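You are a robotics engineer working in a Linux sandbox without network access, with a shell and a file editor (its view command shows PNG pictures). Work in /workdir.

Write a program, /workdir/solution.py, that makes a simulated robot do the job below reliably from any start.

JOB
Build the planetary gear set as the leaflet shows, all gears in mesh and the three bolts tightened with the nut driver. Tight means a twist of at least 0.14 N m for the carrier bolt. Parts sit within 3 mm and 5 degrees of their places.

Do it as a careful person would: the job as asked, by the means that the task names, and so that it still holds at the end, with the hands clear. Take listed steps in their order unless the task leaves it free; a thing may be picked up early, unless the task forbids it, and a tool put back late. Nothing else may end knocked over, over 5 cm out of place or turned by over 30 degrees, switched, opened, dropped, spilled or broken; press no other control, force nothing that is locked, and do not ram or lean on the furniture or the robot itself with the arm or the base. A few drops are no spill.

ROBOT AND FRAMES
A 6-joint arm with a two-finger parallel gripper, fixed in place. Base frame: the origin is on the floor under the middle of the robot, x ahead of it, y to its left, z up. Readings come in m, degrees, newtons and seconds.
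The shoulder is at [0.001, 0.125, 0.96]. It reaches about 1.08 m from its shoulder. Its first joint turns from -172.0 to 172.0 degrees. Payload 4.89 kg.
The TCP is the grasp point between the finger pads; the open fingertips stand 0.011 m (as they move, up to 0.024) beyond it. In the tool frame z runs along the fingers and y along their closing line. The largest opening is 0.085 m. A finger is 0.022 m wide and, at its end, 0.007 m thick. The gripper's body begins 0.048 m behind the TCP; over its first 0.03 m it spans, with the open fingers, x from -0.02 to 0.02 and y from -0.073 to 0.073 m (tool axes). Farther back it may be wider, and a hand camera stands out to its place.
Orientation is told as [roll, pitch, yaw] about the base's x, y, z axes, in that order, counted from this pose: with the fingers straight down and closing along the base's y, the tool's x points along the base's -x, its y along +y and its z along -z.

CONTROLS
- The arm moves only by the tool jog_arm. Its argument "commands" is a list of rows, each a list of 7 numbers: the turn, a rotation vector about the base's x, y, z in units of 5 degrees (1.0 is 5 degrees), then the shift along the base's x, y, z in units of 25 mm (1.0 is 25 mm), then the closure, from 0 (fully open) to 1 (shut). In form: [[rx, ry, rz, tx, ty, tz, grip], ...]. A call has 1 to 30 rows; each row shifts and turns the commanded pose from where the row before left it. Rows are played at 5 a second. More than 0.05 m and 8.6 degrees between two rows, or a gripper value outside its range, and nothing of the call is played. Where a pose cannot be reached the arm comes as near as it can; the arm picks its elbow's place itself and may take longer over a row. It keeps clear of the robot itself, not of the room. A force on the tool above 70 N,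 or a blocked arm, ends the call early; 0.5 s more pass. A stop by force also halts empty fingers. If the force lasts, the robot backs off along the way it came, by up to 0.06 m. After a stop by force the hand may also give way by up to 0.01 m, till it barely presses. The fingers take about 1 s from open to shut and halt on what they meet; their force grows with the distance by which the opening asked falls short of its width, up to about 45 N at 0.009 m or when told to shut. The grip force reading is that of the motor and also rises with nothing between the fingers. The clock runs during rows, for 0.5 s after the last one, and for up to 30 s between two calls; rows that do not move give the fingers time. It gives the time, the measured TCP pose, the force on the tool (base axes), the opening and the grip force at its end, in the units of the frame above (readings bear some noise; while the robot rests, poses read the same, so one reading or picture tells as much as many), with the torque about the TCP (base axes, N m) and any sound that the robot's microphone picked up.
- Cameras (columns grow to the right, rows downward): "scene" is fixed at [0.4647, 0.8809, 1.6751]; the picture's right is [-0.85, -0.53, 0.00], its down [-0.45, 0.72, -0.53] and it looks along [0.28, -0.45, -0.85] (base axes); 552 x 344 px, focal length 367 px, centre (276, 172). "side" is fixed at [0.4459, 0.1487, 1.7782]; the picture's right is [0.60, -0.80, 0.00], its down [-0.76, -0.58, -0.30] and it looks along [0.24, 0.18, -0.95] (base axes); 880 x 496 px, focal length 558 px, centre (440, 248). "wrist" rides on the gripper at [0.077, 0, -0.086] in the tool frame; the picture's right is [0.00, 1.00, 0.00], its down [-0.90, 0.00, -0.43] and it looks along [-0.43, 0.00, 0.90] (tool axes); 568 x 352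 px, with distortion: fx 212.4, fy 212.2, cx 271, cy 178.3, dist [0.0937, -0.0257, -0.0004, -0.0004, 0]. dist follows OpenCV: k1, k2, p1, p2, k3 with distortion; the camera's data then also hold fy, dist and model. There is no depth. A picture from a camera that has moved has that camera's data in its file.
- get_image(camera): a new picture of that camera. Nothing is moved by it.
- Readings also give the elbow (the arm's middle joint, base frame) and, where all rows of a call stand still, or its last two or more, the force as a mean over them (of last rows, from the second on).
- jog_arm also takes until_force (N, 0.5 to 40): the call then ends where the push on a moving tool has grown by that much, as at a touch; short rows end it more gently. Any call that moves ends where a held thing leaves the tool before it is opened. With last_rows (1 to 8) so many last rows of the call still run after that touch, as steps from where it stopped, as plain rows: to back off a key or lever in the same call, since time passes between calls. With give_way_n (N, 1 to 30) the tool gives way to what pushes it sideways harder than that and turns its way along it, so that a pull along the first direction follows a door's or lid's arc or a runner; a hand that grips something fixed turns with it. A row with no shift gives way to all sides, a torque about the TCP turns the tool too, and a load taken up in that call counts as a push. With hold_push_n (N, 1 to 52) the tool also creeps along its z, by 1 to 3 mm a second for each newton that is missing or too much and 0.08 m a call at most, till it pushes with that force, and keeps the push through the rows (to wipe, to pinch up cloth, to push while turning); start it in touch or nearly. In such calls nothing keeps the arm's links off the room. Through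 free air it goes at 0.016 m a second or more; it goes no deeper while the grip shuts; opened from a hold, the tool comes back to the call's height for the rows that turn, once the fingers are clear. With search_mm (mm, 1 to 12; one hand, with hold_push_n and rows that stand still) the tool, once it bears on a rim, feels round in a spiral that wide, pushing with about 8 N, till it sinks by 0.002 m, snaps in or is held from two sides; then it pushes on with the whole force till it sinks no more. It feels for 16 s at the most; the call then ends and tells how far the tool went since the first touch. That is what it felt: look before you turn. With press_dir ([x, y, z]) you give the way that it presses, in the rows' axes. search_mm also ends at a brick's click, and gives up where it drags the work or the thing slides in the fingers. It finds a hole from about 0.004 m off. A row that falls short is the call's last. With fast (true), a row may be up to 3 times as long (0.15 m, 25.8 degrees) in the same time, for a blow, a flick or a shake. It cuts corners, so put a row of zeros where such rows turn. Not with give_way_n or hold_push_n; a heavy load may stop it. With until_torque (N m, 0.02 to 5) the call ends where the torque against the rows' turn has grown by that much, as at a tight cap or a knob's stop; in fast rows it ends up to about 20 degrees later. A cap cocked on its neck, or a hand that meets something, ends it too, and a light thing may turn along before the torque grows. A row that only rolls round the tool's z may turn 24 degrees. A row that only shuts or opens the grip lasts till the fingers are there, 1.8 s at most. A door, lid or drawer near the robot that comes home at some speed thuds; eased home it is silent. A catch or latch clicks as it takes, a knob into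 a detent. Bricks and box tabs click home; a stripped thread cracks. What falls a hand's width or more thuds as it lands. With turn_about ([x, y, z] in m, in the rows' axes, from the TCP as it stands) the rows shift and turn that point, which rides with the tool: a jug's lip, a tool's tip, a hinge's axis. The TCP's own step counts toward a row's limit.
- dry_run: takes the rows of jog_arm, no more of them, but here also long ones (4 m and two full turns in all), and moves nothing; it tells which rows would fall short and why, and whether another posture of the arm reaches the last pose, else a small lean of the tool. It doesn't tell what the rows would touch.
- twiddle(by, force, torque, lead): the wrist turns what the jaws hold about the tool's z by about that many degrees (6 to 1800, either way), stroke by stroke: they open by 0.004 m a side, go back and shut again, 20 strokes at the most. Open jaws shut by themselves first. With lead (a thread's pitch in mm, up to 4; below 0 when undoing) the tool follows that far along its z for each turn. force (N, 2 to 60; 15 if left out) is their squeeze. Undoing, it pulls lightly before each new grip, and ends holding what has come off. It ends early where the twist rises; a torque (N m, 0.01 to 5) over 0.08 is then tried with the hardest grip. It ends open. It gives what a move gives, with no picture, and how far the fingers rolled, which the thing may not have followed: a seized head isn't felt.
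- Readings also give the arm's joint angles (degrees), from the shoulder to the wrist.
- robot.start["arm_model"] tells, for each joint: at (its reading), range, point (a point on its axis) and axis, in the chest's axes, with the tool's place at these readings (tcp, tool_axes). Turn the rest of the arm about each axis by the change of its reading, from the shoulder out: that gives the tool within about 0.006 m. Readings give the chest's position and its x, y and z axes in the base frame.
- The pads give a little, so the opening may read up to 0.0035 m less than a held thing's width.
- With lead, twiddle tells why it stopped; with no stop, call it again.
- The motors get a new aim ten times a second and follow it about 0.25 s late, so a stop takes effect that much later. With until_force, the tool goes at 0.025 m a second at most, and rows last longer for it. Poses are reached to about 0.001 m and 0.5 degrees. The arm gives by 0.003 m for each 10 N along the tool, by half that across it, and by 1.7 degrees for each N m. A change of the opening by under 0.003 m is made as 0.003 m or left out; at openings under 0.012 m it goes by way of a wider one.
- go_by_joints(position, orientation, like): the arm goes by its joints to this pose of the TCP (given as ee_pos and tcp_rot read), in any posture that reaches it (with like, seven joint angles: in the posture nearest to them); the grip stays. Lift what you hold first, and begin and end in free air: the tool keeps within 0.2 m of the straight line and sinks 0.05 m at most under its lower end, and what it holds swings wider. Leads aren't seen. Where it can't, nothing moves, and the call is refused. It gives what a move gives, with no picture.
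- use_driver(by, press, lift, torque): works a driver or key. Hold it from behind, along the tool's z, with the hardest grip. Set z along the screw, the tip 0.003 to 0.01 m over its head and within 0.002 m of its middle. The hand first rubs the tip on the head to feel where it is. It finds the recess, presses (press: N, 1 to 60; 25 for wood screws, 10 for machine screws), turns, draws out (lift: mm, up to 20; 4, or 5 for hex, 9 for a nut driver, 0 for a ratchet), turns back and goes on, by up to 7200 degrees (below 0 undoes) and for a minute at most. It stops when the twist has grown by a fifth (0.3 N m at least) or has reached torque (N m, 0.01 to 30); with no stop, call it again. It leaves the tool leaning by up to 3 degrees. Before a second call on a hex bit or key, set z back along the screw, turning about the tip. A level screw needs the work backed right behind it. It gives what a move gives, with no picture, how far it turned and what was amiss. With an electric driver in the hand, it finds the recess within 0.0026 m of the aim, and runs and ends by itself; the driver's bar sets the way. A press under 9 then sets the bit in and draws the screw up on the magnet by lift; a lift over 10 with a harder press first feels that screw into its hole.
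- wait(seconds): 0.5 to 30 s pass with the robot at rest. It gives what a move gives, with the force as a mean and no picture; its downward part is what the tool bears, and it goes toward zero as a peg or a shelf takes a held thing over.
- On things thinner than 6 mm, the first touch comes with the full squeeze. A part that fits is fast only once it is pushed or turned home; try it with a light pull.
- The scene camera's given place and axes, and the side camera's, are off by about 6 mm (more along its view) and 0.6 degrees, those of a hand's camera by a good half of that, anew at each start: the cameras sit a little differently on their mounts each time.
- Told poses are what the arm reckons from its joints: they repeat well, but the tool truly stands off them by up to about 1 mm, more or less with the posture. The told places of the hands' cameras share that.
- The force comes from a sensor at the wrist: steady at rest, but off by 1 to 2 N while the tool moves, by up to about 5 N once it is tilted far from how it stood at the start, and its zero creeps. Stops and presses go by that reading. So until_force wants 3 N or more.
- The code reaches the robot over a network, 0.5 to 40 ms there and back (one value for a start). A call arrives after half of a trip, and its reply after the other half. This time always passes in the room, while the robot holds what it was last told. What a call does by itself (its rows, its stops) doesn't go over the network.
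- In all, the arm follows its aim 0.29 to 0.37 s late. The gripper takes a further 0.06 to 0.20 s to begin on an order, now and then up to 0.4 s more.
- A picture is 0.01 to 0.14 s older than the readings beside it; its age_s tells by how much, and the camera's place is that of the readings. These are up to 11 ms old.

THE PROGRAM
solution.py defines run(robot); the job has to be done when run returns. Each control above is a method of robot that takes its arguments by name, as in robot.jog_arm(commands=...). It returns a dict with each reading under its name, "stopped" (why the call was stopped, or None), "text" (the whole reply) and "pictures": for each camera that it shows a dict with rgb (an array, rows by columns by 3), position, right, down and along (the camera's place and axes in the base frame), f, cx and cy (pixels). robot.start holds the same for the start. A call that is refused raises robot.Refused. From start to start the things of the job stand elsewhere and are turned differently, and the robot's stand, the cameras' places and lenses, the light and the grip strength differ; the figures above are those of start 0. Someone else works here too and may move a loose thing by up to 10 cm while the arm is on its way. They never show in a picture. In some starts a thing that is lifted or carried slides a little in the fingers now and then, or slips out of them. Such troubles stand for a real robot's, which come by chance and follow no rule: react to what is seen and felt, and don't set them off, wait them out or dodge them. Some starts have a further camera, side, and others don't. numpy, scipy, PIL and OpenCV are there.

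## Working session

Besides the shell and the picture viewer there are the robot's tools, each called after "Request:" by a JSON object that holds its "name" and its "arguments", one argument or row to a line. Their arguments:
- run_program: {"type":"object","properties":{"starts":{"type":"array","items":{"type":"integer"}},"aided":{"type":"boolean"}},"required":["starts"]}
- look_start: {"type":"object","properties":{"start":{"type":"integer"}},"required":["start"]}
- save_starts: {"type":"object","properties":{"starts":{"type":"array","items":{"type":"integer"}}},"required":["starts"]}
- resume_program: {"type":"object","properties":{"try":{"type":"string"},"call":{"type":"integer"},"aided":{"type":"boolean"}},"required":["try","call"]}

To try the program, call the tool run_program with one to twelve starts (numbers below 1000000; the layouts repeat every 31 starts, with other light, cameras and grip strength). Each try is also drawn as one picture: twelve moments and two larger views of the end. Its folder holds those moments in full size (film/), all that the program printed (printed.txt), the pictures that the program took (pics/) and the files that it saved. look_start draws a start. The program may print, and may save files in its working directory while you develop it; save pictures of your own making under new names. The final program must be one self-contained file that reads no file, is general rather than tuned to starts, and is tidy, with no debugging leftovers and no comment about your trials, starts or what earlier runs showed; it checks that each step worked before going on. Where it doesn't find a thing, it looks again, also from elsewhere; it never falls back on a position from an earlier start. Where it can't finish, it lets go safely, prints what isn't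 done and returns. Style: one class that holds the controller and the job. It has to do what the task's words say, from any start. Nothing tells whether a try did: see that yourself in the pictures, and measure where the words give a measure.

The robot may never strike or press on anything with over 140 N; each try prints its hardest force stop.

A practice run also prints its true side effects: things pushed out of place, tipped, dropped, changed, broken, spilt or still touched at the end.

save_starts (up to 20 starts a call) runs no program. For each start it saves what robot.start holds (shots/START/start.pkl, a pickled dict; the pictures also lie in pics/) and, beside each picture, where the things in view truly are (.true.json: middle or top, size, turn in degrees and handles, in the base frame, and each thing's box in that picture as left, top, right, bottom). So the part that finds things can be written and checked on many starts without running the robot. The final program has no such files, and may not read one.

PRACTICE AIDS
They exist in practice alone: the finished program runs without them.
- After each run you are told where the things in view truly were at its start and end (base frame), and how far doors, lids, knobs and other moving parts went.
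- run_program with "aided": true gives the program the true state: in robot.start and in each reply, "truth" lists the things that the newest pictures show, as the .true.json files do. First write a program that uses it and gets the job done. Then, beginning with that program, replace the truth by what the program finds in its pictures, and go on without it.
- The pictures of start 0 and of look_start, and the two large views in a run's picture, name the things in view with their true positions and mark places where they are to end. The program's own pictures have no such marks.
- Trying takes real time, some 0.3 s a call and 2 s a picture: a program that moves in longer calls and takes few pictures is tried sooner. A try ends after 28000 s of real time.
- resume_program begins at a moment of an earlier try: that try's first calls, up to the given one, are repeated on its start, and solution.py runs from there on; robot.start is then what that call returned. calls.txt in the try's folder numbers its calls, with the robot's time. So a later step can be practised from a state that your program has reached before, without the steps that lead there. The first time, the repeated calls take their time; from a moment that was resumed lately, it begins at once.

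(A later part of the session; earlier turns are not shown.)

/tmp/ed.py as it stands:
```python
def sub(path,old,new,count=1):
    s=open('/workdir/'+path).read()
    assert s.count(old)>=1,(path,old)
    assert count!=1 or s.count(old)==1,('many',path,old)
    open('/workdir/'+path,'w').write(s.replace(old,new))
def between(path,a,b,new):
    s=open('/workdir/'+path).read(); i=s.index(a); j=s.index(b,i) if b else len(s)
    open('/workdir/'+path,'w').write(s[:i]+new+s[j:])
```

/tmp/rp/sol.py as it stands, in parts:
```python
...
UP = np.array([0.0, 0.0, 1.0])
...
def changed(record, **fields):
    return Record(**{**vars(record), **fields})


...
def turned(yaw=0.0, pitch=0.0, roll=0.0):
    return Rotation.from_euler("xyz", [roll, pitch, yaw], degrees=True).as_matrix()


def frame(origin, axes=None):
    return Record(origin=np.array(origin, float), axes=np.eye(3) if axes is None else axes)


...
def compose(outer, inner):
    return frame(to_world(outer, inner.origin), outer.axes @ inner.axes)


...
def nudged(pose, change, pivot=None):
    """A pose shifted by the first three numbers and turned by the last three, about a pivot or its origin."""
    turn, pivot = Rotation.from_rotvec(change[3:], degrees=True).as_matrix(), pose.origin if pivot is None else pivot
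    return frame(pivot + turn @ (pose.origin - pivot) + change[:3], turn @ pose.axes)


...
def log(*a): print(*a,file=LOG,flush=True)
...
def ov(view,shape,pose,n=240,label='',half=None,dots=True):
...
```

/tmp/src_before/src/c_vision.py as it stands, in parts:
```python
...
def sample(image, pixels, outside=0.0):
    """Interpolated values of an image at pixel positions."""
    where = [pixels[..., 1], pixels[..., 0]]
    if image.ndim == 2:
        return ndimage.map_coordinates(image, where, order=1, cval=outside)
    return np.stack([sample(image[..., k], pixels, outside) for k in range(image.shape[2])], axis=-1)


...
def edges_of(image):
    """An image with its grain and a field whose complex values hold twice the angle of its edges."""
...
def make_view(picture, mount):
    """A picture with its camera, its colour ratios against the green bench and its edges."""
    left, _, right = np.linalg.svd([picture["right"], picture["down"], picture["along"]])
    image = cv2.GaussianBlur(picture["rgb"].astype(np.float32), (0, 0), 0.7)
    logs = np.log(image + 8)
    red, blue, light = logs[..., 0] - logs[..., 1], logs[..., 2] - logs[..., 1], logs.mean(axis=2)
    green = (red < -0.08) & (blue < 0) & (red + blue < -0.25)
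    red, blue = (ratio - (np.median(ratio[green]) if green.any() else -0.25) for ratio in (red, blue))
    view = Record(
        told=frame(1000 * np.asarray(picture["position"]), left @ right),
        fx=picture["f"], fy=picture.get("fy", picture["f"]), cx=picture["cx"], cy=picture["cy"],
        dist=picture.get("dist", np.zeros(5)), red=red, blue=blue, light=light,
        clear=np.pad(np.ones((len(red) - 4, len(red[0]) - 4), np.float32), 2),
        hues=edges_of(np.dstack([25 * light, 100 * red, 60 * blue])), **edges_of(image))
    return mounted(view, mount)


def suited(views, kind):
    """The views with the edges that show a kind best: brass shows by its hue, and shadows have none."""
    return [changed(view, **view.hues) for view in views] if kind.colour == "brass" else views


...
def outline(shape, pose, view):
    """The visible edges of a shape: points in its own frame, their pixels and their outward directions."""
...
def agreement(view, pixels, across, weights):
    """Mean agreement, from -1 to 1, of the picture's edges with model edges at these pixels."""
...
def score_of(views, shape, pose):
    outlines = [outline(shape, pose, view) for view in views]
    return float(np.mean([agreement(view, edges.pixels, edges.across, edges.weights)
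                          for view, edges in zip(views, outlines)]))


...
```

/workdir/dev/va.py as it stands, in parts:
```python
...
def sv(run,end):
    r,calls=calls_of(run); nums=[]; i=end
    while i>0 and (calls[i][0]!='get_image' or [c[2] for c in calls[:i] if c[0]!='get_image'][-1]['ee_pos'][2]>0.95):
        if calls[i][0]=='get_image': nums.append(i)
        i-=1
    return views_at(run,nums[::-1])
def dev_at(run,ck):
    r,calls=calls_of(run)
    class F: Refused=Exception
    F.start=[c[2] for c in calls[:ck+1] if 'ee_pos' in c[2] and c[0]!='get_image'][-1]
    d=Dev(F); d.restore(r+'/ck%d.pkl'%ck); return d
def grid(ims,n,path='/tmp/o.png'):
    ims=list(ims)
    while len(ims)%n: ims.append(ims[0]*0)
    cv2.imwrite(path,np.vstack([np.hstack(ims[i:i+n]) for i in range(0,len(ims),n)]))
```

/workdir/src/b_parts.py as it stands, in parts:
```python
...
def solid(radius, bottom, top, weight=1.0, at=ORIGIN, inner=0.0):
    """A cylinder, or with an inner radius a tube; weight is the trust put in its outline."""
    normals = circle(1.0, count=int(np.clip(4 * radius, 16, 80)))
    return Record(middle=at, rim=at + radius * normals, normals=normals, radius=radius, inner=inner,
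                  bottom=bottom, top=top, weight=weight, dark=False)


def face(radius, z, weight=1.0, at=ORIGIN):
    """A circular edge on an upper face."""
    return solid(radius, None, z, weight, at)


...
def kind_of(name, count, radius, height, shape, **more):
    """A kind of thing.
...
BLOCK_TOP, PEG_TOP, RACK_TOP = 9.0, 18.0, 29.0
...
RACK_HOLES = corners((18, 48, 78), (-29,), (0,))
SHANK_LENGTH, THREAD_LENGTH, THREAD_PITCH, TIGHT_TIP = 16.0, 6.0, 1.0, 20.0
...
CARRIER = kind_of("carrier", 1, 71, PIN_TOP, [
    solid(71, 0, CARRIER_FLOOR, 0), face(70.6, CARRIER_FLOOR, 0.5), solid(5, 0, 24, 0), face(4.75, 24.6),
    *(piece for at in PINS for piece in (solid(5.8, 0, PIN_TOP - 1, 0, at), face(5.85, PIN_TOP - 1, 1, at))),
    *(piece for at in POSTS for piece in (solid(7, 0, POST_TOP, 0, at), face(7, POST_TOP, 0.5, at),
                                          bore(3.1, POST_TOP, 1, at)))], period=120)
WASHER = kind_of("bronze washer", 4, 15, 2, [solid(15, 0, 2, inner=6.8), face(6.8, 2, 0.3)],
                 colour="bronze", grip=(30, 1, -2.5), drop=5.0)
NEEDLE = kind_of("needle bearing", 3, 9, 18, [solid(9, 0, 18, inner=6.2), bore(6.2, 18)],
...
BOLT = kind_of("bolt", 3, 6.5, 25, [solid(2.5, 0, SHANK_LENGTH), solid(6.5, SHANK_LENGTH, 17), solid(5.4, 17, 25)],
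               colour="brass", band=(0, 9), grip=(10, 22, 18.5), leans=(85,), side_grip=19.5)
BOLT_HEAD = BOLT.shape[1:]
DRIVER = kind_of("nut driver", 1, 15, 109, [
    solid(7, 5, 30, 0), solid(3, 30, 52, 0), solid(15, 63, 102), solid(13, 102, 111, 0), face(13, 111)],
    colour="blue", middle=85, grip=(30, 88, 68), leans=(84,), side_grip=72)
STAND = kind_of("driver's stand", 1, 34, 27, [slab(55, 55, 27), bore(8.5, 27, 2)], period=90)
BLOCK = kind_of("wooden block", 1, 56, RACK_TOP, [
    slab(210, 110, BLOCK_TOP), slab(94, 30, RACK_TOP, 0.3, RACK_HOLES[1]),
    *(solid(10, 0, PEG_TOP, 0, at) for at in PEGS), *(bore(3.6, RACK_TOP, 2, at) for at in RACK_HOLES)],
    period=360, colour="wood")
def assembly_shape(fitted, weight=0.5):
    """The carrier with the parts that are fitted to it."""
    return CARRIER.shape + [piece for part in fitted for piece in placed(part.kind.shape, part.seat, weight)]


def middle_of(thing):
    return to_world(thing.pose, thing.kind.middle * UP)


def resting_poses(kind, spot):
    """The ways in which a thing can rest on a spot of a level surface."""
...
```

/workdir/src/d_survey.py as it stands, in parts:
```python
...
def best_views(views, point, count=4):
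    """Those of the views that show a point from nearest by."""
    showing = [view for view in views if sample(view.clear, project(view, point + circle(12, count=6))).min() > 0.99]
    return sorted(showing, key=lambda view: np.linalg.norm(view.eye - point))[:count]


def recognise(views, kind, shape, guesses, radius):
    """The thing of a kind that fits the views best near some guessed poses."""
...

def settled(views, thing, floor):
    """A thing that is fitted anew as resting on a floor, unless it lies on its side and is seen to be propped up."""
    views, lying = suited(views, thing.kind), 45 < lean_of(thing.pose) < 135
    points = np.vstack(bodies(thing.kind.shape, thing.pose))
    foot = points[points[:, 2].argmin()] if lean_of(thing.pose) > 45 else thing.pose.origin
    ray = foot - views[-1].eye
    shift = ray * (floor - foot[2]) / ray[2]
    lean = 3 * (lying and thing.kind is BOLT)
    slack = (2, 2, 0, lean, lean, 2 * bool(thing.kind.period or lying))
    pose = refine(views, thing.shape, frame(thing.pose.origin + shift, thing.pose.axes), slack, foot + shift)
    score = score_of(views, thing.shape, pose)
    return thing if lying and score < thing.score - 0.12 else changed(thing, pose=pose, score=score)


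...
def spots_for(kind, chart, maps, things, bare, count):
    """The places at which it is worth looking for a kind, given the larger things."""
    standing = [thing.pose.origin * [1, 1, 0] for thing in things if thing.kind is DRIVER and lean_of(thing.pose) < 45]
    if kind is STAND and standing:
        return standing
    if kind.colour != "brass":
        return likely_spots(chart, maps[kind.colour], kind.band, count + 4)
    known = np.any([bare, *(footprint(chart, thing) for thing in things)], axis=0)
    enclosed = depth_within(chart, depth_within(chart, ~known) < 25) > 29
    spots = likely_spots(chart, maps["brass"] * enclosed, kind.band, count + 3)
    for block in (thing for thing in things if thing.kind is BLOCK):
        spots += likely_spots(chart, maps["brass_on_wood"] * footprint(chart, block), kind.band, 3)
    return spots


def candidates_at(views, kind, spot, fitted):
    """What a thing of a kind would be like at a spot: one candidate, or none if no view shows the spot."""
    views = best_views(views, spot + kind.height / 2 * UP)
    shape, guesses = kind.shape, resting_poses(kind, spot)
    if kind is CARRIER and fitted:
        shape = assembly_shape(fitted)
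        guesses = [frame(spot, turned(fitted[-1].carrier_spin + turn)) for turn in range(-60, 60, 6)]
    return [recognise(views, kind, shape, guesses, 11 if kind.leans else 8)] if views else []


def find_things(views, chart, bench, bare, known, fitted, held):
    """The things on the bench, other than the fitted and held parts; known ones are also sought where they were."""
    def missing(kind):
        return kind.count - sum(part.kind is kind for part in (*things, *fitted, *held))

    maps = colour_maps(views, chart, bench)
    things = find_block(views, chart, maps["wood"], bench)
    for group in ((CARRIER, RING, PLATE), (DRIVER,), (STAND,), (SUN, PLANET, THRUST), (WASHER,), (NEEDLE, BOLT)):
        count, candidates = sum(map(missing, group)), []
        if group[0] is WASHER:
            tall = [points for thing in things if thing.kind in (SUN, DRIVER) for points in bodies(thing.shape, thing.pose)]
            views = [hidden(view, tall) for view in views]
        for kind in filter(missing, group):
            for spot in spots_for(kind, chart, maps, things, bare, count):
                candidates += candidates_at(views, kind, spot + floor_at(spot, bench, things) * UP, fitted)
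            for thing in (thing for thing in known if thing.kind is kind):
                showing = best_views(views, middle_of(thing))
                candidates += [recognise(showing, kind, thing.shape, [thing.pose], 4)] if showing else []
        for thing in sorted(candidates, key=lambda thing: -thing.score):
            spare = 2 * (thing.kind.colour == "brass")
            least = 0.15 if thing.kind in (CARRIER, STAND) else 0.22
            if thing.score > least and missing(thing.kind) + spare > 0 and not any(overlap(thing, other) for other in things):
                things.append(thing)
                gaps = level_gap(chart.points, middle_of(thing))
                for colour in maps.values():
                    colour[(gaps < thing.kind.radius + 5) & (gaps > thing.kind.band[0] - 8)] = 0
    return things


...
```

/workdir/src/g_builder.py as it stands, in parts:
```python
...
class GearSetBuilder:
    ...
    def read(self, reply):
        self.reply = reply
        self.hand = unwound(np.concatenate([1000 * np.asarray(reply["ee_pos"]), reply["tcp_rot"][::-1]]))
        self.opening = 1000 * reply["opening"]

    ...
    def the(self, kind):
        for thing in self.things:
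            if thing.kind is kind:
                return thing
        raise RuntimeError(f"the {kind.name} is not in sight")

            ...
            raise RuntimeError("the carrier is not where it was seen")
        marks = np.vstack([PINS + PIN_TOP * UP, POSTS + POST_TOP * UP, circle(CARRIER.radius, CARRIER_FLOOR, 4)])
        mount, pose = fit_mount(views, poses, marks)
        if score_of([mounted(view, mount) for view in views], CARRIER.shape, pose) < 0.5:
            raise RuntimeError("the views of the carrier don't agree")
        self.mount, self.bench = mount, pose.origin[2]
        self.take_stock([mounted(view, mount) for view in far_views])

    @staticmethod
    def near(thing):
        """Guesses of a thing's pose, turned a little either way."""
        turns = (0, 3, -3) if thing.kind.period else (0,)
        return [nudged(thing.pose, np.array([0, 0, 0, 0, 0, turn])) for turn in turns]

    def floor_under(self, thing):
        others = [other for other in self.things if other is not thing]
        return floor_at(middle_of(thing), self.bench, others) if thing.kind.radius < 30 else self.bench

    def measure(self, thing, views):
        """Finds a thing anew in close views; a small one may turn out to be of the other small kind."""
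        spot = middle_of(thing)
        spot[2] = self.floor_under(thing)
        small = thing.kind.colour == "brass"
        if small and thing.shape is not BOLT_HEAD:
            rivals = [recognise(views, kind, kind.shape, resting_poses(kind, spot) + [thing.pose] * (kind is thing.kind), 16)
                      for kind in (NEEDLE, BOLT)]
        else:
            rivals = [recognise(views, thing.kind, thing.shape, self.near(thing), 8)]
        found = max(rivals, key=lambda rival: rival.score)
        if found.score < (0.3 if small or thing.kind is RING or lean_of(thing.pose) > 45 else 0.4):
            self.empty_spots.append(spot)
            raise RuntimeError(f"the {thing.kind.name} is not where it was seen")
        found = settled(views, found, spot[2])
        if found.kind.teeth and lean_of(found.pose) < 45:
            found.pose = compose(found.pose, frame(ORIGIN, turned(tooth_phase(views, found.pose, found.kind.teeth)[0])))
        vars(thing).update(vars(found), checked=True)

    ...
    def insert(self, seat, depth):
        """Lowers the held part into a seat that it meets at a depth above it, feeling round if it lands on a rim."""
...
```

```bash
cd /workdir; cat src/e_robot.py; cat dev/wrap.py dev/res.sh dev/lg.sh dev/seg.sh dev/pre.py dev/replay.py mk.sh
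```

```text
# ---------------------------------------------------------------- the arm and the room that it needs

SHOULDER = np.array([60.0, 0.0, 960.0])
UPPER_ARM, FOREARM, WRIST_OFFSET, WRIST_LINK, TOOL_LENGTH, LINK_RADIUS = 425.0, 392.0, 134.0, 100.0, 242.0, 58.0
FULL_OPENING, PAD_WIDTH = 85.0, 22.0
MARGINS = (2, 4, 8, 14, 22)


def arm_at(hand):
    """How far the arm is stretched at a hand pose, the angles of its end joints and the middles of its links."""
    tool = hand_frame(hand)
    wrist = tool.origin - TOOL_LENGTH * tool.axes[:, 2]
    swing = bearing(wrist - SHOULDER) - np.degrees(np.arcsin(WRIST_OFFSET / max(level_gap(wrist, SHOULDER), WRIST_OFFSET)))
    side = heading(swing + 90)
    link = unit(np.cross(tool.axes[:, 2], side))
    end = wrist - WRIST_LINK * link - WRIST_OFFSET * side
    span = np.linalg.norm(end - SHOULDER)
    inward = unit(SHOULDER - end)
    bend = np.arccos(np.clip((FOREARM ** 2 + span ** 2 - UPPER_ARM ** 2) / (2 * FOREARM * span), -1, 1))
    forearm = np.cos(bend) * inward + np.sin(bend) * np.cross(side, inward)
    links = np.vstack([np.linspace(wrist, wrist - WRIST_LINK * link, 3), end + 0.5 * WRIST_OFFSET * side,
                       np.linspace(end, end + 250 * forearm, 6), wrist + 50 * tool.axes[:, 2]])
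    return Record(span=span, swing=swing, twist=bearing(-link @ tool.axes * [1, -1, 1]), links=links)


def reachable(hand, reserve=4.0):
    arm = arm_at(hand)
    return 230 < arm.span < UPPER_ARM + FOREARM - reserve and abs(arm.twist) < 172 - 2 * reserve and abs(arm.swing) < 165


def unwound(hand):
    """The same hand pose, with the yaw at which the last joint takes it."""
    arm = arm_at(hand)
    yaw = arm.swing - arm.twist
    return np.array([*hand[:3], yaw + wrap(hand[3] - yaw), *hand[4:]])


def hand_at(pose):
    """The hand pose of a tool frame."""
    angles = Rotation.from_matrix(pose.axes @ FINGERS_DOWN).as_euler("xyz", degrees=True)
    return unwound(np.concatenate([pose.origin, angles[::-1]]))


def hand_holding(grip, pose):
    """The hand pose that brings a part to a pose, given the part's pose in the tool frame."""
    return hand_at(compose(pose, relative(grip, frame(ORIGIN))))


def shifted(hand, shift):
    return hand + np.concatenate([shift, np.zeros(3)])


def fingertip(opening):
    """How far the fingertips stand beyond the TCP; they swing on an arc."""
    return float(np.interp(opening, [0, 13, 26, 38, 51, 68, 85], [23.8, 24.1, 23.6, 22.5, 20.6, 16.7, 10.9]))


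def loft(first, second, counts):
    """Points that fill the body between two rectangles, each given as (x from, x to, y from, y to, z)."""
    layers = np.linspace(first, second, counts[2])
    return np.vstack([corners(np.linspace(*row[:2], counts[0]), np.linspace(*row[2:4], counts[1]), row[4:]) for row in layers])


@functools.lru_cache(maxsize=None)
def gripper(opening):
    """The fingers and the rest of the hand as convex sets of points in the tool frame."""
    tip, half = fingertip(opening), opening / 2
    knuckle = (-15, 15, half, half + 23, tip - 40)
    joint = (-21, 21, max(half - 12, 0), half + 35, tip - 58)
    finger = [loft((-11, 11, half, half + 7, tip), (-11, 11, half, half + 8, tip - 40), (6, 3, 9)),
              loft((-8, 8, half + 1, half + 11, tip - 8), knuckle, (4, 3, 7))]
    linkage = [loft(knuckle, joint, (4, 4, 3)), loft(joint, (-21, 21, 0, half + 35, -78), (4, 6, 4))]
    sides = np.array([[1, 1, 1], [1, -1, 1]])
    return Record(
        fingers=[side * points for side in sides for points in finger],
        linkage=[side * points for side in sides for points in linkage],
        body=np.vstack([*(circle(41, z, 20) for z in range(-85, -190, -13)),
                        loft((-54, -35, -20, 20, -83), (-54, -35, -20, 20, -128), (2, 4, 4)),
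                        loft((62, 90, -14, 14, -80), (72, 100, -14, 14, -115), (3, 3, 4))]))


def relief_of(chart, surroundings, things):
    """The heights of everything on the bench, widened by each of the margins and by the arm's radius."""
    heights = surroundings.copy()
    solids = [points for thing in things for points in bodies(thing.shape, thing.pose)]
    for points in sorted(solids, key=lambda points: points[:, 2].max()):
        cv2.fillConvexPoly(heights, cv2.convexHull(cells_of(chart, points)), float(points[:, 2].max()))
    heights = np.maximum(heights, surroundings)
    sizes = [2 * int(margin / chart.cell) + 1 for margin in (*MARGINS, LINK_RADIUS)]
    return Record(chart=chart, layers=[cv2.dilate(heights, cv2.getStructuringElement(cv2.MORPH_ELLIPSE, (size, size)))
                                       for size in sizes])


def lift_needed(relief, hand, opening, level, load=()):
    """How far a hand, with the points of its load, has to rise to keep the margin of this level."""
    tool, parts = hand_frame(hand), gripper(round(opening))
    groups = [(to_world(tool, np.vstack([*parts.fingers, *load])), level),
              (to_world(tool, np.vstack([*parts.linkage, parts.body])) - 4 * UP, min(level + 2, len(MARGINS) - 1)),
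              (arm_at(hand).links - LINK_RADIUS * UP, -1)]
    return max((look_up(relief.chart, relief.layers[layer], points) - points[:, 2]).max() for points, layer in groups)


def margin_at(relief, hand, opening):
    """The widest margin that a hand keeps on its way down to a pose, or 0 if it can't get there."""
    margin = 0
    if reachable(hand) and reachable(shifted(hand, 60 * UP)):
        for level, width in enumerate(MARGINS[:-1]):
            if lift_needed(relief, hand, opening, level) > 0:
                break
            margin = width
    return margin


def crowding(thing, hand, opening):
    """A measure of how near the hand comes to the round pieces of a thing; a touch counts as 1."""
    parts = gripper(round(opening))
    points = to_world(relative(thing.pose, hand_frame(hand)), np.vstack([*parts.fingers, *parts.linkage, parts.body]))
    total = 0.0
    for piece in (piece for piece in thing.shape if piece.bottom is not None and piece.radius):
        radii = level_gap(points, piece.middle)
        total += np.exp(-np.max([radii - piece.radius, piece.inner - radii, points[:, 2] - piece.top], axis=0).min() / 3)
    return total


def pad_chord(drop, pitch):
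    """Where a level line, at a height above a pad's lowest corner, enters and leaves the pad."""
    tilt = np.radians(max(abs(pitch), 1e-3))
    behind = drop * np.tan(tilt)
    return -behind, min(drop / np.tan(tilt), PAD_WIDTH / np.cos(tilt) - behind)


def pinching(point, drop, width, yaw, pitch):
    """The hand pose at which the pads meet on a point, with their lowest corners a drop below it."""
    side = 1 if pitch >= 0 else -1
    corner = point - drop * UP + side * np.mean(pad_chord(drop, pitch)) * heading(yaw)
    origin = corner - turned(yaw, pitch) @ FINGERS_DOWN @ [-side * PAD_WIDTH / 2, 0, fingertip(width)]
    return unwound(np.array([*origin, yaw, pitch, 0.0]))


def path_between(start, goal, height_needed):
    """Hand poses that lead from one to another over everything in between, or None."""
    middle = (start + goal) / 2
    inward = unit((SHOULDER - middle[:3]) * [1, 1, 0])
    for bulge in (0, 60, 140, 240):
        length = level_gap(start, goal) + 2 * bulge
        shares = np.linspace(0, 1, 2 + int(max(length / 30, np.linalg.norm(goal[3:] - start[3:]) / 7.5)))[:, None]
        path = start + shares * (goal - start)
        path[:, :3] += bulge * np.sin(np.pi * shares) * inward
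        heights = np.array([max(hand[2], height_needed(hand)) for hand in path])
        steps = np.abs(np.arange(len(path))[:, None] - np.arange(len(path)))
        path[:, 2] = (heights - 15 * np.maximum(steps - 1, 0)).max(axis=1)
        twists = [arm_at(hand).twist for hand in path]
        if all(reachable(hand, 0) for hand in path) and np.abs(np.diff(twists)).max() < 90:
            return path
    return None

# ================= development wrapper (not part of the final file)
import pickle, time, traceback, os
np.set_printoptions(precision=2,suppress=True,linewidth=200)
LOG=open('log.txt','w')
def log(*a): print(*a,file=LOG,flush=True)
MAXT=7
TN={'blue nut driver':'nut driver','tool block':"driver's stand",'planet carrier':'carrier','bronze thrust washer':'bronze washer','carrier bolt':'bolt'}
def ov(view,shape,pose,n=240,label='',half=None,dots=True):
    e=outline(shape,pose,view); uv=e.pixels
    if len(uv)==0: uv=project(view,pose.origin[None])
    c=(uv.min(0)+uv.max(0))/2; half=half or max((uv.max(0)-uv.min(0)).max()*0.75,22)
    k=n/2/half; M=np.array([[1/k,0,c[0]-half],[0,1/k,c[1]-half]])
    a=cv2.warpAffine(view.image[:,:,::-1].copy(),M,(n,n),flags=cv2.INTER_CUBIC|cv2.WARP_INVERSE_MAP)
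    a=(255*(np.clip(a,0,255)/255.)**0.7).astype(np.uint8)
    if dots:
        for q,ok in list(zip((uv-c+half)*k,sample(view.clear,uv)))[::2]:
            if ok>.5: cv2.circle(a,tuple(np.round(q).astype(int)),1,(255,0,255),-1)
    cv2.putText(a,label,(3,12),0,.4,(0,255,255),1)
    return a
def strip(r): return {**r,'pictures':{c:{a:b for a,b in p.items() if a!='rgb'} for c,p in r.get('pictures',{}).items()}}
KNOWN={'time','chest axes','chest position','grasp_force','contact_force',"joints allow a turn about the tool's z of",'tcp_rot','pictures','moment','elbow','mean force','opening','truth','text','joint angles','ee_pos','fingers rolled','strokes'}
class Proxy:
    def __init__(s,robot): s._r=robot; s.start=robot.start; s.Refused=robot.Refused; s.n=0; s.truth=robot.start.get('truth'); s.pics=[]; s.calls=[('start',{},strip(robot.start))]
    def __getattr__(s,name):
        f=getattr(s._r,name)
        def g(**k):
            r=f(**k); s.n+=1; s.calls.append((name,k,strip(r)))
            if name=='get_image':
                s.truth=r.get('truth'); return r
            odd={a:b for a,b in r.items() if a not in KNOWN and not a.startswith('stopped')}
            if odd: log('ODD #%d'%s.n,odd)
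            s.state={a:r[a] for a in ('ee_pos','tcp_rot','opening') if a in r}
            o={a:b for a,b in k.items() if a!='commands'}
            extra=r['text'].split('chest axes')[-1].split('\n',1)[-1][:400].replace('\n',' | ') if name not in('jog_arm','wait') else ''
            log('   #%d %s %s %s t=%.0f'%(s.n,name[:3],len(k.get('commands',[])),o or '',r['time']),np.array(r['ee_pos'])*1000,np.array(r['tcp_rot'][::-1]),'F',r['contact_force'],'M',r['moment'],'op %.1f'%(r['opening']*1000),r['grasp_force'],(r['stopped'] or '').replace('the force on the tool changed by as much as was asked','FORCE').split('; the commanded')[0][:160],r.get('sound') or '','REACH' if 'out of reach' in r['text'] else '',extra)
            return r
        return g
class Dev(GearSetBuilder):
    def __init__(s,robot):
        s.done=0; s.ims=[]; s.troubles=0; s.t0=time.time(); super().__init__(Proxy(robot)); s.robot.state=robot.start
    def true(s,kind,pose):
        T=[t for t in s.robot.truth or [] if TN.get(t['name'],t['name'])==kind.name]
        if not T: return ''
        m=to_world(pose,kind.height/2*UP); t=min(T,key=lambda t:np.linalg.norm(np.array(t['centre'])*1000-m))
        per=kind.period or (360/kind.teeth.count if kind.teeth else 0)
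        return 'TRUE d=%s tilt %s %s'%(m-np.array(t['centre'])*1000,t['tilt'],'dyaw %.1f'%wrap(spin_of(pose)-t['yaw'],per) if per else '')
    def take_stock(s,views):
        super().take_stock(views)
        log('STOCK #%d'%s.robot.n,len(views),'views;','; '.join('%s %.2f %s L%.0f'%(t.kind.name,t.score,middle_of(t).round().astype(int),lean_of(t.pose)) for t in s.things))
        h=s.relief().layers[0]; cv2.imwrite('relief%d.png'%s.robot.n,cv2.applyColorMap(np.clip(np.sqrt(np.maximum(h-s.bench,0))*18,0,255).astype(np.uint8),cv2.COLORMAP_INFERNO).T.swapaxes(0,2).transpose(1,0,2)[::-1,::-1])
    def calibrate(s,v):
        super().calibrate(v); log('CALIBRATED',s.mount,s.bench)
    def measure(s,thing,views):
        old=middle_of(thing)
        try: super().measure(thing,views)
        finally:
            for v in views[-(3 if len(views)>2 else 1):]: s.ims.append(ov(v,thing.shape,thing.pose,label='#%d %s %.2f'%(s.robot.n,thing.kind.name[:8],thing.score)))
        log('MEASURE #%d'%s.robot.n,thing.kind.name,'%.2f'%thing.score,middle_of(thing),'moved',middle_of(thing)-old,'lean %.1f spin %.1f'%(lean_of(thing.pose),spin_of(thing.pose)),s.true(thing.kind,thing.pose))
    def pick(s,thing,g):
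        log('PICK #%d'%s.robot.n,thing.kind.name,g.purpose,'cost %.1f'%g.cost,g.hand,g.opening); super().pick(thing,g)
    def check_grip(s,views):
        old=s.held.grip
        try: super().check_grip(views)
        finally:
            if s.held:
                new=s.held.grip; k=s.held.kind; w=compose(views[-1].tool,new)
                log('GRIP #%d'%s.robot.n,k.name,new.origin,'change',new.origin-old.origin,Rotation.from_matrix(new.axes@old.axes.T).as_rotvec(degrees=True),'score %.2f'%score_of(suited(views[-1:],k),k.shape,w),s.true(k,w))
                s.ims.append(ov(views[-1],k.shape,w,label='#%d held'%s.robot.n))
    def insert(s,seat,depth):
        n=s.robot.n; k=s.held.kind.name
        try: super().insert(seat,depth)
        finally: log('INSERT #%d'%s.robot.n,k,'lowerings',sum('until_force' in c[1] for c in s.robot.calls[-(s.robot.n-n):]),'left %.1f'%(s.hand[2]-hand_holding(s.held.grip,seat)[2]) if s.held else '')
    def planet_phase(s,views):
        r=super().planet_phase(views); c=s.the(CARRIER)
        log('PHASE %.1f'%r,np.array([tooth_phase(views,compose(c.pose,frame(pin+GEAR_SEAT*UP)),PLANET.teeth) for pin in PINS]).ravel()); return r
    def look(s):
        s.view=super().look(); return s.view
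    def sits(s,kind,seat,view):
        r=super().sits(kind,seat,view); c=s.the(CARRIER); w=compose(c.pose,seat)
        shape=[changed(piece, weight=0) for piece in c.shape] + placed(kind.shape, seat); pose=refine(suited([view], kind), shape, c.pose, (2, 2, 0, 0, 0, 0))
        log('SITS #%d'%s.robot.n,kind.name,r,'%.2f gap %.1f'%(score_of(suited([view],kind),shape,pose),level_gap(pose.origin,c.pose.origin)),'clarity %.3f'%tooth_phase([view],w,kind.teeth)[1] if kind.teeth else ''); return r
    def attempt(s,step):
        def wrapped(f):
            def g():
                try: return f()
                except Exception as e:
                    log('TROUBLE #%d'%s.robot.n,repr(e),'in',[x.name for x in traceback.extract_tb(e.__traceback__)][1:])
                    if not isinstance(e,RuntimeError): log(traceback.format_exc())
                    s.robot.get_image(camera='scene'); s.look(); s.troubles+=1
                    log('TRUTH',[(t['name'][-9:],[round(1000*x) for x in t['centre']],t['tilt']) for t in s.robot.truth or []])
                    if s.troubles>MAXT: raise SystemError('too many troubles')
                    raise
            return g
        s.recover=wrapped(lambda: GearSetBuilder.recover(s))
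        r=super().attempt(wrapped(step))
        if not r: s.done+=1; s.checkpoint()
        return r
    def steps(s): return list(super().steps())[s.done:]
    def stroke(s,home):
        r=super().stroke(home); log('STROKE #%d'%s.robot.n,r,'level %.1f'%(s.hand[2]-home[2]),home,'real %.0fs'%(time.time()-s.t0)); return r
    def seen_in_seat(s,kind,seat):
        try: return super().seen_in_seat(kind,seat)
        finally:
            w=compose(s.the(CARRIER).pose,seat)
            s.ims.append(ov(s.view,kind.shape,w,label='#%d seated?'%s.robot.n,half=max(45,kind.radius*2.2)))
            log('CONFIRM #%d'%s.robot.n,kind.name,len(s.fitted),s.true(kind,w),'real %.0fs'%(time.time()-s.t0))
    def checkpoint(s):
        st={k:v for k,v in vars(s).items() if k not in('robot','ims','view','reply','t0','recover','troubles')}
        st['things']=[(t.kind.name,{a:b for a,b in vars(t).items() if a not in('kind','shape')}) for t in s.things]
        st['fitted']=[(p.kind.name,p.seat,p.carrier_spin) for p in s.fitted]
        st['chart']=(s.chart.low,s.chart.low+np.array(s.chart.size[::-1])*s.chart.cell-0.01,s.chart.cell)
        st['held']=s.held and (s.held.kind.name,{a:b for a,b in vars(s.held).items() if a!='kind'})
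        st['heads']=[t.shape is BOLT_HEAD for t in s.things]; log('CK',s.robot.n)
        pickle.dump(st,open('ck%d.pkl'%s.robot.n,'wb'))
    def restore(s,path):
        st=pickle.load(open(path,'rb')); K={k.name:k for k in (BLOCK,CARRIER,RING,PLATE,DRIVER,STAND,SUN,PLANET,THRUST,WASHER,NEEDLE,BOLT)}; vars(s).update(st)
        s.robot.n=int(path.split('ck')[-1][:-4]); s.read(s.robot.start); s.aim=s.hand.copy(); s.aim[4:]=0; s.chart=chart_of(*st['chart'])
        s.fitted=[Record(kind=K[n],seat=p,carrier_spin=c) for n,p,c in st['fitted']]
        s.things=[Record(kind=K[n],shape=assembly_shape(s.fitted) if n=='carrier' else K[n].shape,**d) for n,d in st['things']]
        if s.held: s.held=Record(kind=K[s.held[0]],**s.held[1]); s.aim=st['aim']
        for t,h in zip(s.things,st.get('heads',[])):
            if h: t.shape=BOLT_HEAD
    def finish_log(s):
        ims=s.ims
        for i in range(0,len(ims),28):
            part=ims[i:i+28]
            while len(part)%7: part.append(part[0]*0)
            cv2.imwrite('sheet%d.png'%(i//28),np.vstack([np.hstack(part[j:j+7]) for j in range(0,len(part),7)]))
        pickle.dump(s.robot.calls,open('calls.pkl','wb')); pickle.dump(s.mount,open('mount.pkl','wb'))
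def run(robot):
    d=Dev(robot)
    try: main(d)
    except Exception:
        log(traceback.format_exc()); print(traceback.format_exc()[-300:])
    finally:
        log('END real %.0fs cpu %.0fs'%(time.time()-d.t0,time.process_time())); d.finish_log()
def main(d): d.build()
#!/bin/bash
# res.sh RUN CALL [extra body file]: dev build which resumes from a checkpoint
cd /workdir; R=runs/$1; { echo; echo "def main(d):"; echo "    d.restore('/workdir/$R/ck$2.pkl')"; if [ -n "$3" ]; then sed 's/^/    /' $3; else echo "    d.build()"; fi; } > /tmp/extra.py; ./mk.sh dev /tmp/extra.py; echo $R
#!/bin/bash
# lg.sh RUN : key lines
grep -v '^   #' /workdir/runs/$1/log.txt | grep -v '^STOCK' | cut -c1-200
#!/bin/bash
# seg.sh RUNDIRSUFFIX FROM TO : log lines between two call numbers, short
awk -v a=$2 -v b=$3 'match($0,/#[0-9]+/){n=substr($0,RSTART+1,RLENGTH-1)+0} n>=a&&n<=b' /workdir/runs/$1/log.txt | grep -v '^TRUTH\|^STOCK\|^CK' | sed -e 's/  */ /g' -e "s/{'until_force': /{/" -e 's/stopped in row/stop/' -e 's/t=[0-9]* //' -e 's/ jog / /' | cut -c1-${4:-170}
import sys; sys.path.insert(0,'/workdir/dev')
from replay import *
G=code(); globals().update(G); exec(open('/workdir/dev/va.py').read())
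"""replay(run, upto=None, own=False) -> (G, d): plays recorded replies into the current code."""
import sys,os,glob,pickle,traceback,numpy as np
from PIL import Image
class End(BaseException): pass
import functools
@functools.lru_cache(None)
def calls_of(run):
    run=sorted(glob.glob('/workdir/runs/'+run+'*'),key=len)[0]
    calls=pickle.load(open(run+'/calls.pkl','rb'))
    files=sorted(glob.glob(run+'/pics/*_wrist.png'),key=lambda f:int(os.path.basename(f).split('_')[0]))
    i=0
    for name,k,r in calls:
        if r['pictures']:
            if 'wrist' in r['pictures']: stem=files[i][:-len('wrist.png')]; i+=1
            for c,p in r['pictures'].items(): p['file']=stem+c+'.png'
    return run,calls
def with_rgb(r):
    for p in r['pictures'].values(): p['rgb']=np.array(Image.open(p['file']).convert('RGB'))
    return r
class Fake:
    class Refused(Exception): pass
    def __init__(s,calls,upto): s.calls=calls; s.i=0; s.start=with_rgb(calls[0][2]); s.upto=upto or len(calls)-1
    def __getattr__(s,name):
        def g(**k):
            s.i+=1
            if s.i>s.upto: print('END at',s.i,name); raise End()
            n,k0,r=s.calls[s.i]
            if n!=name: print('DIVERGED at',s.i,name,n); raise End()
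            return with_rgb(r)
        return g
def code(run=None):
    src=open(run+'/solution.py').read() if run else '\n'.join(open(f).read() for f in sorted(glob.glob('/workdir/src/*.py')))+open('/workdir/dev/wrap.py').read()
    os.makedirs('/tmp/rp',exist_ok=True); os.chdir('/tmp/rp'); open('sol.py','w').write(src)
    G={'__name__':'sol'}; exec(compile(src,'/tmp/rp/sol.py','exec'),G); return G
def replay(run,upto=None,own=False,main=None):
    run,calls=calls_of(run); G=code(run if own else None)
    d=G['Dev'](Fake(calls,upto)); G['frames']=[]
    try: (main or G['main'])(d)
    except BaseException as e:
        if not isinstance(e,End): traceback.print_exc(limit=-3)
        tb=e.__traceback__; G['frames']={}
        while tb: G['frames'][tb.tb_frame.f_code.co_name]=tb.tb_frame.f_locals; tb=tb.tb_next
    return G,d
#!/bin/bash
# mk.sh final | dev [extra.py]
cd /workdir
python3 - "$@" <<'PY'
import sys,glob
src='\n'.join(open(f).read().strip('\n')+'\n\n' for f in sorted(glob.glob('src/*.py'))).rstrip('\n')+'\n'
if sys.argv[1]=='dev':
    src+=open('dev/wrap.py').read()
    if len(sys.argv)>2: src+=open(sys.argv[2]).read()
compile(src,'solution.py','exec'); open('solution.py','w').write(src)
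PY
```

```bash
cd /workdir; cat dev/va.py dev/ed.py; grep -h 'GRIP.*driver' runs/025_start{7,9,15}/log.txt | cut -c1-110 | awk 'NR%6==1'; grep -h STOCK runs/025_start*/log.txt | grep -o 'nut driver [^;]*' | sort | uniq -c | sort -k4 | awk '{print $4,$5,$6,$7,$8,$9}' | tr '\n' '|'
```

```text
def views_at(run,nums):
    run,calls=calls_of(run); mount=pickle.load(open(run+'/mount.pkl','rb')); out=[]
    for n in nums:
        st=[c[2] for c in calls[:n] if 'ee_pos' in c[2] and c[0]!='get_image'][-1]; r=with_rgb(calls[n][2])
        hand=np.r_[np.array(st['ee_pos'])*1000,st['tcp_rot'][::-1]]; tool=hand_frame(hand); P=gripper(round(st['opening']*1000))
        v=hidden(make_view(r['pictures']['wrist'],mount),[to_world(tool,p) for p in P.fingers+P.linkage]); out.append(changed(v,tool=tool,truth=r.get('truth'),opening=st['opening']*1000))
    return out
def sv(run,end):
    r,calls=calls_of(run); nums=[]; i=end
    while i>0 and (calls[i][0]!='get_image' or [c[2] for c in calls[:i] if c[0]!='get_image'][-1]['ee_pos'][2]>0.95):
        if calls[i][0]=='get_image': nums.append(i)
        i-=1
    return views_at(run,nums[::-1])
def dev_at(run,ck):
    r,calls=calls_of(run)
    class F: Refused=Exception
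    F.start=[c[2] for c in calls[:ck+1] if 'ee_pos' in c[2] and c[0]!='get_image'][-1]
    d=Dev(F); d.restore(r+'/ck%d.pkl'%ck); return d
def grid(ims,n,path='/tmp/o.png'):
    ims=list(ims)
    while len(ims)%n: ims.append(ims[0]*0)
    cv2.imwrite(path,np.vstack([np.hstack(ims[i:i+n]) for i in range(0,len(ims),n)]))
def sub(path,old,new,count=1):
    s=open('/workdir/'+path).read()
    assert s.count(old)>=1,(path,old)
    assert count!=1 or s.count(old)==1,('many',path,old)
    open('/workdir/'+path,'w').write(s.replace(old,new))
def between(path,a,b,new):
    s=open('/workdir/'+path).read(); i=s.index(a); j=s.index(b,i) if b else len(s)
    open('/workdir/'+path,'w').write(s[:i]+new+s[j:])
GRIP #559 nut driver [ 0.16 -0.31 91.77] change [0.  0.  0.5] [0. 0. 0.] score 0.34 
GRIP #583 nut driver [ 0.16 -0.31 94.27] change [0. 0. 0.] [0. 0. 0.] score 0.34 
GRIP #619 nut driver [ 0.16 -0.31 97.77] change [ 0.   0.  -0.5] [0. 0. 0.] score 0.25 
GRIP #705 nut driver [ 0.06  0.15 94.47] change [0.  0.  2.5] [0. 0. 0.] score 0.26 
GRIP #742 nut driver [ 0.06  0.15 92.47] change [ 0.   0.  -1.5] [0. 0. 0.] score 0.32 
GRIP #481 nut driver [ 0.07  0.   93.45] change [0.  0.  0.5] [0. 0. 0.] score 0.29 
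GRIP #515 nut driver [ 0.07  0.   92.95] change [0. 0. 1.] [0. 0. 0.] score 0.25 
GRIP #548 nut driver [ 0.07  0.   90.95] change [ 0.   0.  -1.5] [0. 0. 0.] score 0.26 
GRIP #585 nut driver [ 0.07  0.   89.95] change [ 0.   0.  -0.5] [0. 0. 0.] score 0.27 
GRIP #498 nut driver [-0.04  0.46 90.92] change [ 0.   0.  -0.5] [0. 0. 0.] score 0.24 
GRIP #533 nut driver [-0.04  0.46 91.42] change [0.  0.  0.5] [0. 0. 0.] score 0.31 
GRIP #568 nut driver [-0.04  0.46 90.42] change [0. 0. 0.] [0. 0. 0.] score 0.22 
0.33 [ 510 -494 755] L85|0.39 [884 69 825] L0 |0.40 [ 511 -494 756] L84|0.48 [654 -3 755] L86 |0.54 [646 120 754] L86 |0.56 [971 17 755] L85 |0.62 [748 31 825] L0 |0.63 [773 -54 824] L0 |0.63 [883 72 824] L0 |0.64 [ 959 -175 820] L0|0.64 [752 31 824] L0 |0.64 [873 0 825] L0 |0.64 [881 72 824] L0 |0.64 [882 72 824] L0 |0.65 [752 31 823] L0 |0.65 [883 72 824] L0 |0.66 [ 305 -846 821] L0|0.66 [ 726 -142 821] L0|0.66 [752 31 823] L0 |0.67 [752 31 823] L0 |0.67 [882 72 824] L0 |0.68 [752 31 823] L0 |0.68 [752 32 823] L0 |0.68 [882 72 824] L0 |0.71 [ 956 -171 823] L0|0.74 [ 772 -104 824] L0|0.74 [765 8 822] L0 |0.74 [765 9 825] L0 |0.74 [766 9 824] L0 |0.74 [876 1 823] L0 |0.75 [ 956 -171 823] L0|0.75 [765 9 824] L0 |0.75 [766 9 824] L0 |0.76 [ 773 -104 823] L0|0.76 [765 9 824] L0 |0.76 [765 9 825] L0 |0.76 [772 -59 824] L0 |0.76 [780 -17 821] L0 |0.77 [ 773 -104 824] L0|0.77 [704 -81 827] L0 |0.78 [ 727 -142 823] L0|0.78 [ 772 -104 823] L0|0.78 [ 772 -105 824] L0|0.78 [704 -80 823] L0 |0.79 [ 772 -104 824] L0|0.79 [ 773 -104 823] L0|0.79 [682 -49 823] L0 |0.83 [680 -50 820] L0 |0.83 [682 -49 823] L0 |0.84 [681 -49 823] L0 |
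```

```bash
cd /workdir; grep -v '^   #' runs/025_start2/log.txt | grep -v '^ODD\|^TRUTH\|^CK' | awk '/STROKE/{f=1} f' | sed -e 's/^STOCK \(#[0-9]*\).*\(nut driver [^;]*\).*/STOCK \1 \2/' | cut -c1-170 | grep -v 'GRIP' | tail -42
```

```text
STROKE #502 False level 9.8 [675.69 211.25 862.7 ] real 1638s
STROKE #506 False level 9.5 [675.69 211.25 863.7 ] real 1681s
STROKE #510 False level 1.6 [675.69 211.25 862.7 ] real 1725s
STROKE #514 False level 7.8 [675.69 211.25 862.7 ] real 1771s
STROKE #518 False level 10.1 [675.69 211.25 862.2 ] real 1818s
STROKE #529 True level -1.2 [676.99 211.25 865.7 ] real 1914s
MEASURE #534 carrier 0.59 [672.27 253.54 757.37] moved [0.26 0.44 0.  ] lean 0.0 spin 93.7 TRUE d=[ 1.27 -0.46  0.37] tilt 0 dyaw -1.3
STROKE #537 False level 4.4 [707.2  276.86 864.2 ] real 1968s
STROKE #541 False level 11.3 [707.2  276.86 864.7 ] real 2013s
STROKE #545 False level 10.6 [707.2  276.86 864.7 ] real 2057s
STROKE #549 False level 2.1 [707.2  276.86 864.2 ] real 2101s
STROKE #553 False level 10.5 [707.2  276.86 864.7 ] real 2147s
STROKE #557 False level 7.4 [708.5  276.86 865.7 ] real 2193s
STROKE #570 True level 0.3 [708.5  276.86 865.7 ] real 2308s
TROUBLE #572 RuntimeError('the nut driver slipped out of the fingers') in ['put_driver_back', 'stand_driver', 'views_over', 'look_from', 'travel', 'follow', 'play']
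STOCK #606 nut driver 0.54 [646 120 754] L86
MEASURE #613 nut driver 0.53 [646.55 120.28 757.04] moved [ 0.09 -0.05  3.08] lean 84.1 spin -11.7 
PICK #613 nut driver raise cost 100.9 [652.62 116.04 768.03 -34.94  60.     0.  ] 42
MEASURE #622 driver's stand 0.80 [ 727.06 -142.19  753.37] moved [0.32 0.16 2.12] lean 0.0 spin 55.1 
INSERT #624 nut driver lowerings 1 left -1.3
TROUBLE #627 RuntimeError('the nut driver is not where it was seen') in ['put_driver_back', 'take', 'put_down', 'stand_driver', 'measure', 'measure']
STOCK #665 nut driver 0.56 [971  17 755] L85
MEASURE #671 nut driver 0.71 [969.4   16.72 756.75] moved [-1.71 -0.09  1.47] lean 85.0 spin -56.7 
PICK #671 nut driver move cost 201.1 [968.28  18.36 769.81 -55.82   0.     0.  ] 42
MEASURE #685 nut driver 0.48 [880.32   7.9  756.48] moved [ 0.32 -2.1  -0.23] lean 85.7 spin -88.4 
PICK #685 nut driver raise cost 101.8 [880.7    0.51 767.52 -87.08  60.     0.  ] 42
MEASURE #694 driver's stand 0.80 [ 726.95 -142.02  753.37] moved [-0.02  0.41  1.2 ] lean 0.0 spin 54.6 
INSERT #696 nut driver lowerings 1 left -1.6
TROUBLE #699 RuntimeError('the nut driver is not where it was seen') in ['put_driver_back', 'take', 'put_down', 'stand_driver', 'measure', 'measure']
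STOCK #733 nut driver 0.48 [654  -3 755] L86
MEASURE #738 nut driver 0.52 [653.33  -3.67 756.9 ] moved [-0.78 -0.72  1.51] lean 84.5 spin 8.4 
PICK #738 nut driver raise cost 120.4 [656.95  -2.46 772.48  18.36  46.     0.  ] 42
MEASURE #747 driver's stand 0.74 [ 726.35 -141.81  753.37] moved [-0.8   0.46  1.8 ] lean 0.0 spin 56.8 
INSERT #834 nut driver lowerings 21 left 25.5
TROUBLE #834 RuntimeError("the nut driver doesn't go into its seat") in ['put_driver_back', 'take', 'put_down', 'stand_driver', 'insert', 'insert']
MEASURE #841 driver's stand 0.52 [ 725.82 -142.08  753.37] moved [-0.53 -0.27  0.  ] lean 0.0 spin 54.8 
INSERT #857 nut driver lowerings 5 left -0.1
STOCK #894 nut driver 0.33 [ 510 -494  755] L85
TROUBLE #902 RuntimeError('the nut driver is not where it was seen') in ['put_driver_back', 'take', 'approach', 'measure', 'measure']
STOCK #938 nut driver 0.40 [ 511 -494  756] L84
TROUBLE #946 RuntimeError('the nut driver is not where it was seen') in ['put_driver_back', 'take', 'approach', 'measure', 'measure']
END real 2755s cpu 192s
```

```bash
cd /workdir; cp -r src /tmp/src_025; cat > /tmp/e1.py <<'EOF'
import sys; sys.path.insert(0,'/workdir/dev')
from ed import *
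B,V,S,R,GR,G='src/b_parts.py','src/c_vision.py','src/d_survey.py','src/e_robot.py','src/f_grasps.py','src/g_builder.py'
sub(B,'grip=(30, 1, -2.5), drop=5.0)','grip=(30, 1, -2.5), drop=6.0)')
between(B,'DRIVER = kind_of(','STAND = kind_of(','''DRIVER = kind_of("nut driver", 1, 15, 109, [
    solid(6, 5, 30), solid(3.7, 30, 52), solid(11.3, 52, 59, 0.5), solid(15, 63, 102), solid(13, 102, 111, 0), face(13, 111)],
    colour="blue", middle=85, grip=(30, 88, 68), leans=(84,), side_grip=72)
DRIVER_HANDLE = [changed(piece, weight=piece.weight * (piece.top > 60)) for piece in DRIVER.shape]
''')
sub(V,'''2),
        hues=edges_of(np.dstack([25 * light, 100 * red, 60 * blue])), **edges_of(image))''','''2), **edges_of(image))''')
sub(V,'''    return [changed(view, **view.hues) for view in views] if kind.colour == "brass" else views
''','''    if kind.colour != "brass":
        return views
    return [changed(view, **edges_of(np.dstack([25 * view.light, 100 * view.red, 60 * view.blue]))) for view in views]
''')
sub(V,'''    outlines = [outline(shape, pose, view) for view in views]
    return float(np.mean([agreement(view, edges.pixels, edges.across, edges.weights)
                          for view, edges in zip(views, outlines)]))
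''','''    """How well a shape fits some views, each of which counts by the share of the outline that it shows."""
    pairs = [(view, outline(shape, pose, view)) for view in views]
    return float(np.average([agreement(view, edges.pixels, edges.across, edges.weights) for view, edges in pairs],
                            weights=[0.01 + (sample(view.clear, edges.pixels) @ edges.weights) / (edges.weights.sum() + 1e-9)
                                     for view, edges in pairs]))
''')
sub(S,'''    return thing if lying and score < thing.score - 0.12 else changed(thing, pose=pose, score=score)''',
'''    propped = lying and foot[2] > floor + 5 and score < thing.score - 0.12
    return thing if propped else changed(thing, pose=pose, score=score)''')
sub(S,'''def settled(views''','''def poses_near(thing):
    """Guesses of a thing's pose, turned a little either way; a lying driver may also point the other way."""
    turns = (0, 3, -3) if thing.kind.period else (0,)
    if thing.shape is DRIVER.shape:
        turns = (*range(-8, 9, 2), *range(172, 189, 2))
    return [nudged(thing.pose, np.array([0, 0, 0, 0, 0, turn]), middle_of(thing)) for turn in turns]


def settled(views''')
between(G,'    @staticmethod\n    def near(','    def floor_under','')
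sub(G,'self.near(thing)','poses_near(thing)')
between(S,'def candidates_at(','def find_things','''def candidates_at(views, kind, spot, fitted):
    """What a thing of a kind would be like at a spot, if any view shows the spot."""
    views = best_views(views, spot + kind.height / 2 * UP)
    shape, guesses = kind.shape, resting_poses(kind, spot)
    if not views:
        return []
    if kind is DRIVER:
        lying = changed(recognise(views, kind, DRIVER_HANDLE, guesses[1:], 11), shape=shape)
        return [recognise(views, kind, DRIVER_HANDLE, guesses[:1], 11), recognise(views, kind, shape, poses_near(lying), 5)]
    if kind is CARRIER and fitted:
        shape = assembly_shape(fitted)
        guesses = [frame(spot, turned(fitted[-1].carrier_spin + turn)) for turn in range(-60, 60, 6)]
    return [recognise(views, kind, shape, guesses, 11 if kind.leans else 8)]


def racked_bolt(block, hole):
    """A bolt that hangs by its head in a hole of the block's rack."""
    pose = compose(block.pose, frame(hole + (RACK_TOP - SHANK_LENGTH) * UP))
    return Record(kind=BOLT, shape=BOLT_HEAD, pose=pose, score=1, checked=True)


''')
EOF
python3 /tmp/e1.py; cat > /tmp/t1.py <<'EOF'
exec(open('/workdir/dev/pre.py').read())
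import re
ims=[]
for run in ('025_start2','025_start3','025_start8','025_start12','025_start16','025_start11'):
    L=open('/workdir/runs/'+run+'/log.txt').read()
    st=[int(x) for x in re.findall(r'STOCK #(\d+)',L)]
    cks=[int(x) for x in re.findall(r'CK (\d+)',L)]
    for n in st[2:][-4:]:
        d=dev_at(run,max(c for c in cks if c<=n)); views=sv(run,n); block=d.the(BLOCK)
        if not views: continue
        block=recognise(best_views(views,block.pose.origin),BLOCK,BLOCK.shape,[block.pose],4)
        sc=[]
        for h in RACK_HOLES:
            t=racked_bolt(block,h); v=best_views(views,middle_of(t)); r=recognise(v,BOLT,BOLT_HEAD,[t.pose],2); sc.append(r.score)
            ims.append(ov(v[0],BOLT_HEAD,r.pose,n=130,label='%s %.2f'%(run[9:],r.score),dots=False))
        print(run,n,np.array(sc),flush=True)
        del views
grid(ims,12)
EOF
python3 /tmp/t1.py
```

```text
025_start2 665 [-0.    0.11  0.04]
025_start2 733 [0.07 0.13 0.18]
025_start2 894 [-0.    0.13  0.13]
025_start2 938 [0.09 0.1  0.11]Traceback (most recent call last):
  File "/tmp/t1.py", line 9, in <module>
    d=dev_at(run,max(c for c in cks if c<=n)); views=sv(run,n); block=d.the(BLOCK)
                                                     ~~^^^^^^^
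  File "<string>", line 13, in sv
  File "<string>", line 4, in views_at
  File "/workdir/dev/replay.py", line 18, in with_rgb
    for p in r['pictures'].values(): p['rgb']=np.array(Image.open(p['file']).convert('RGB'))
                                                       ~~~~~~~~~~^^^^^^^^^^^
    fp = builtins.open(filename, "rb")
FileNotFoundError: [Errno 2] No such file or directory: '/workdir/runs/025_start3/pics/626_scene.png'
```

```bash
cd /workdir; sed -i "s/        if calls\[i\]\[0\]=='get_image': nums.append(i)/        if calls[i][0]=='get_image' and calls[i][1]['camera']=='wrist': nums.append(i)/" dev/va.py; sed -i "s/for run in ('025_start2',/for run in (/" /tmp/t1.py; python3 /tmp/t1.py
```

```text
025_start3 618 [0.57 0.16 0.07]
025_start3 655 [0.56 0.2  0.12]
025_start3 694 [0.56 0.19 0.11]
025_start3 733 [0.54 0.18 0.1 ]
025_start12 553 [0.09 0.14 0.08]
025_start12 594 [0.05 0.1  0.17]
025_start12 635 [0.02 0.05 0.05]
025_start12 678 [0.05 0.06 0.18]
025_start16 696 [0.04 0.07 0.1 ]
025_start16 812 [0.05 0.05 0.03]
025_start16 930 [0.09 0.03 0.12]
025_start16 1087 [0.07 0.1  0.09]
025_start11 548 [0.07 0.08 0.11]
025_start11 667 [0.08 0.05 0.04]
025_start11 726 [0.08 0.05 0.08]
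025_start11 1026 [0.07 0.03 0.03]
```

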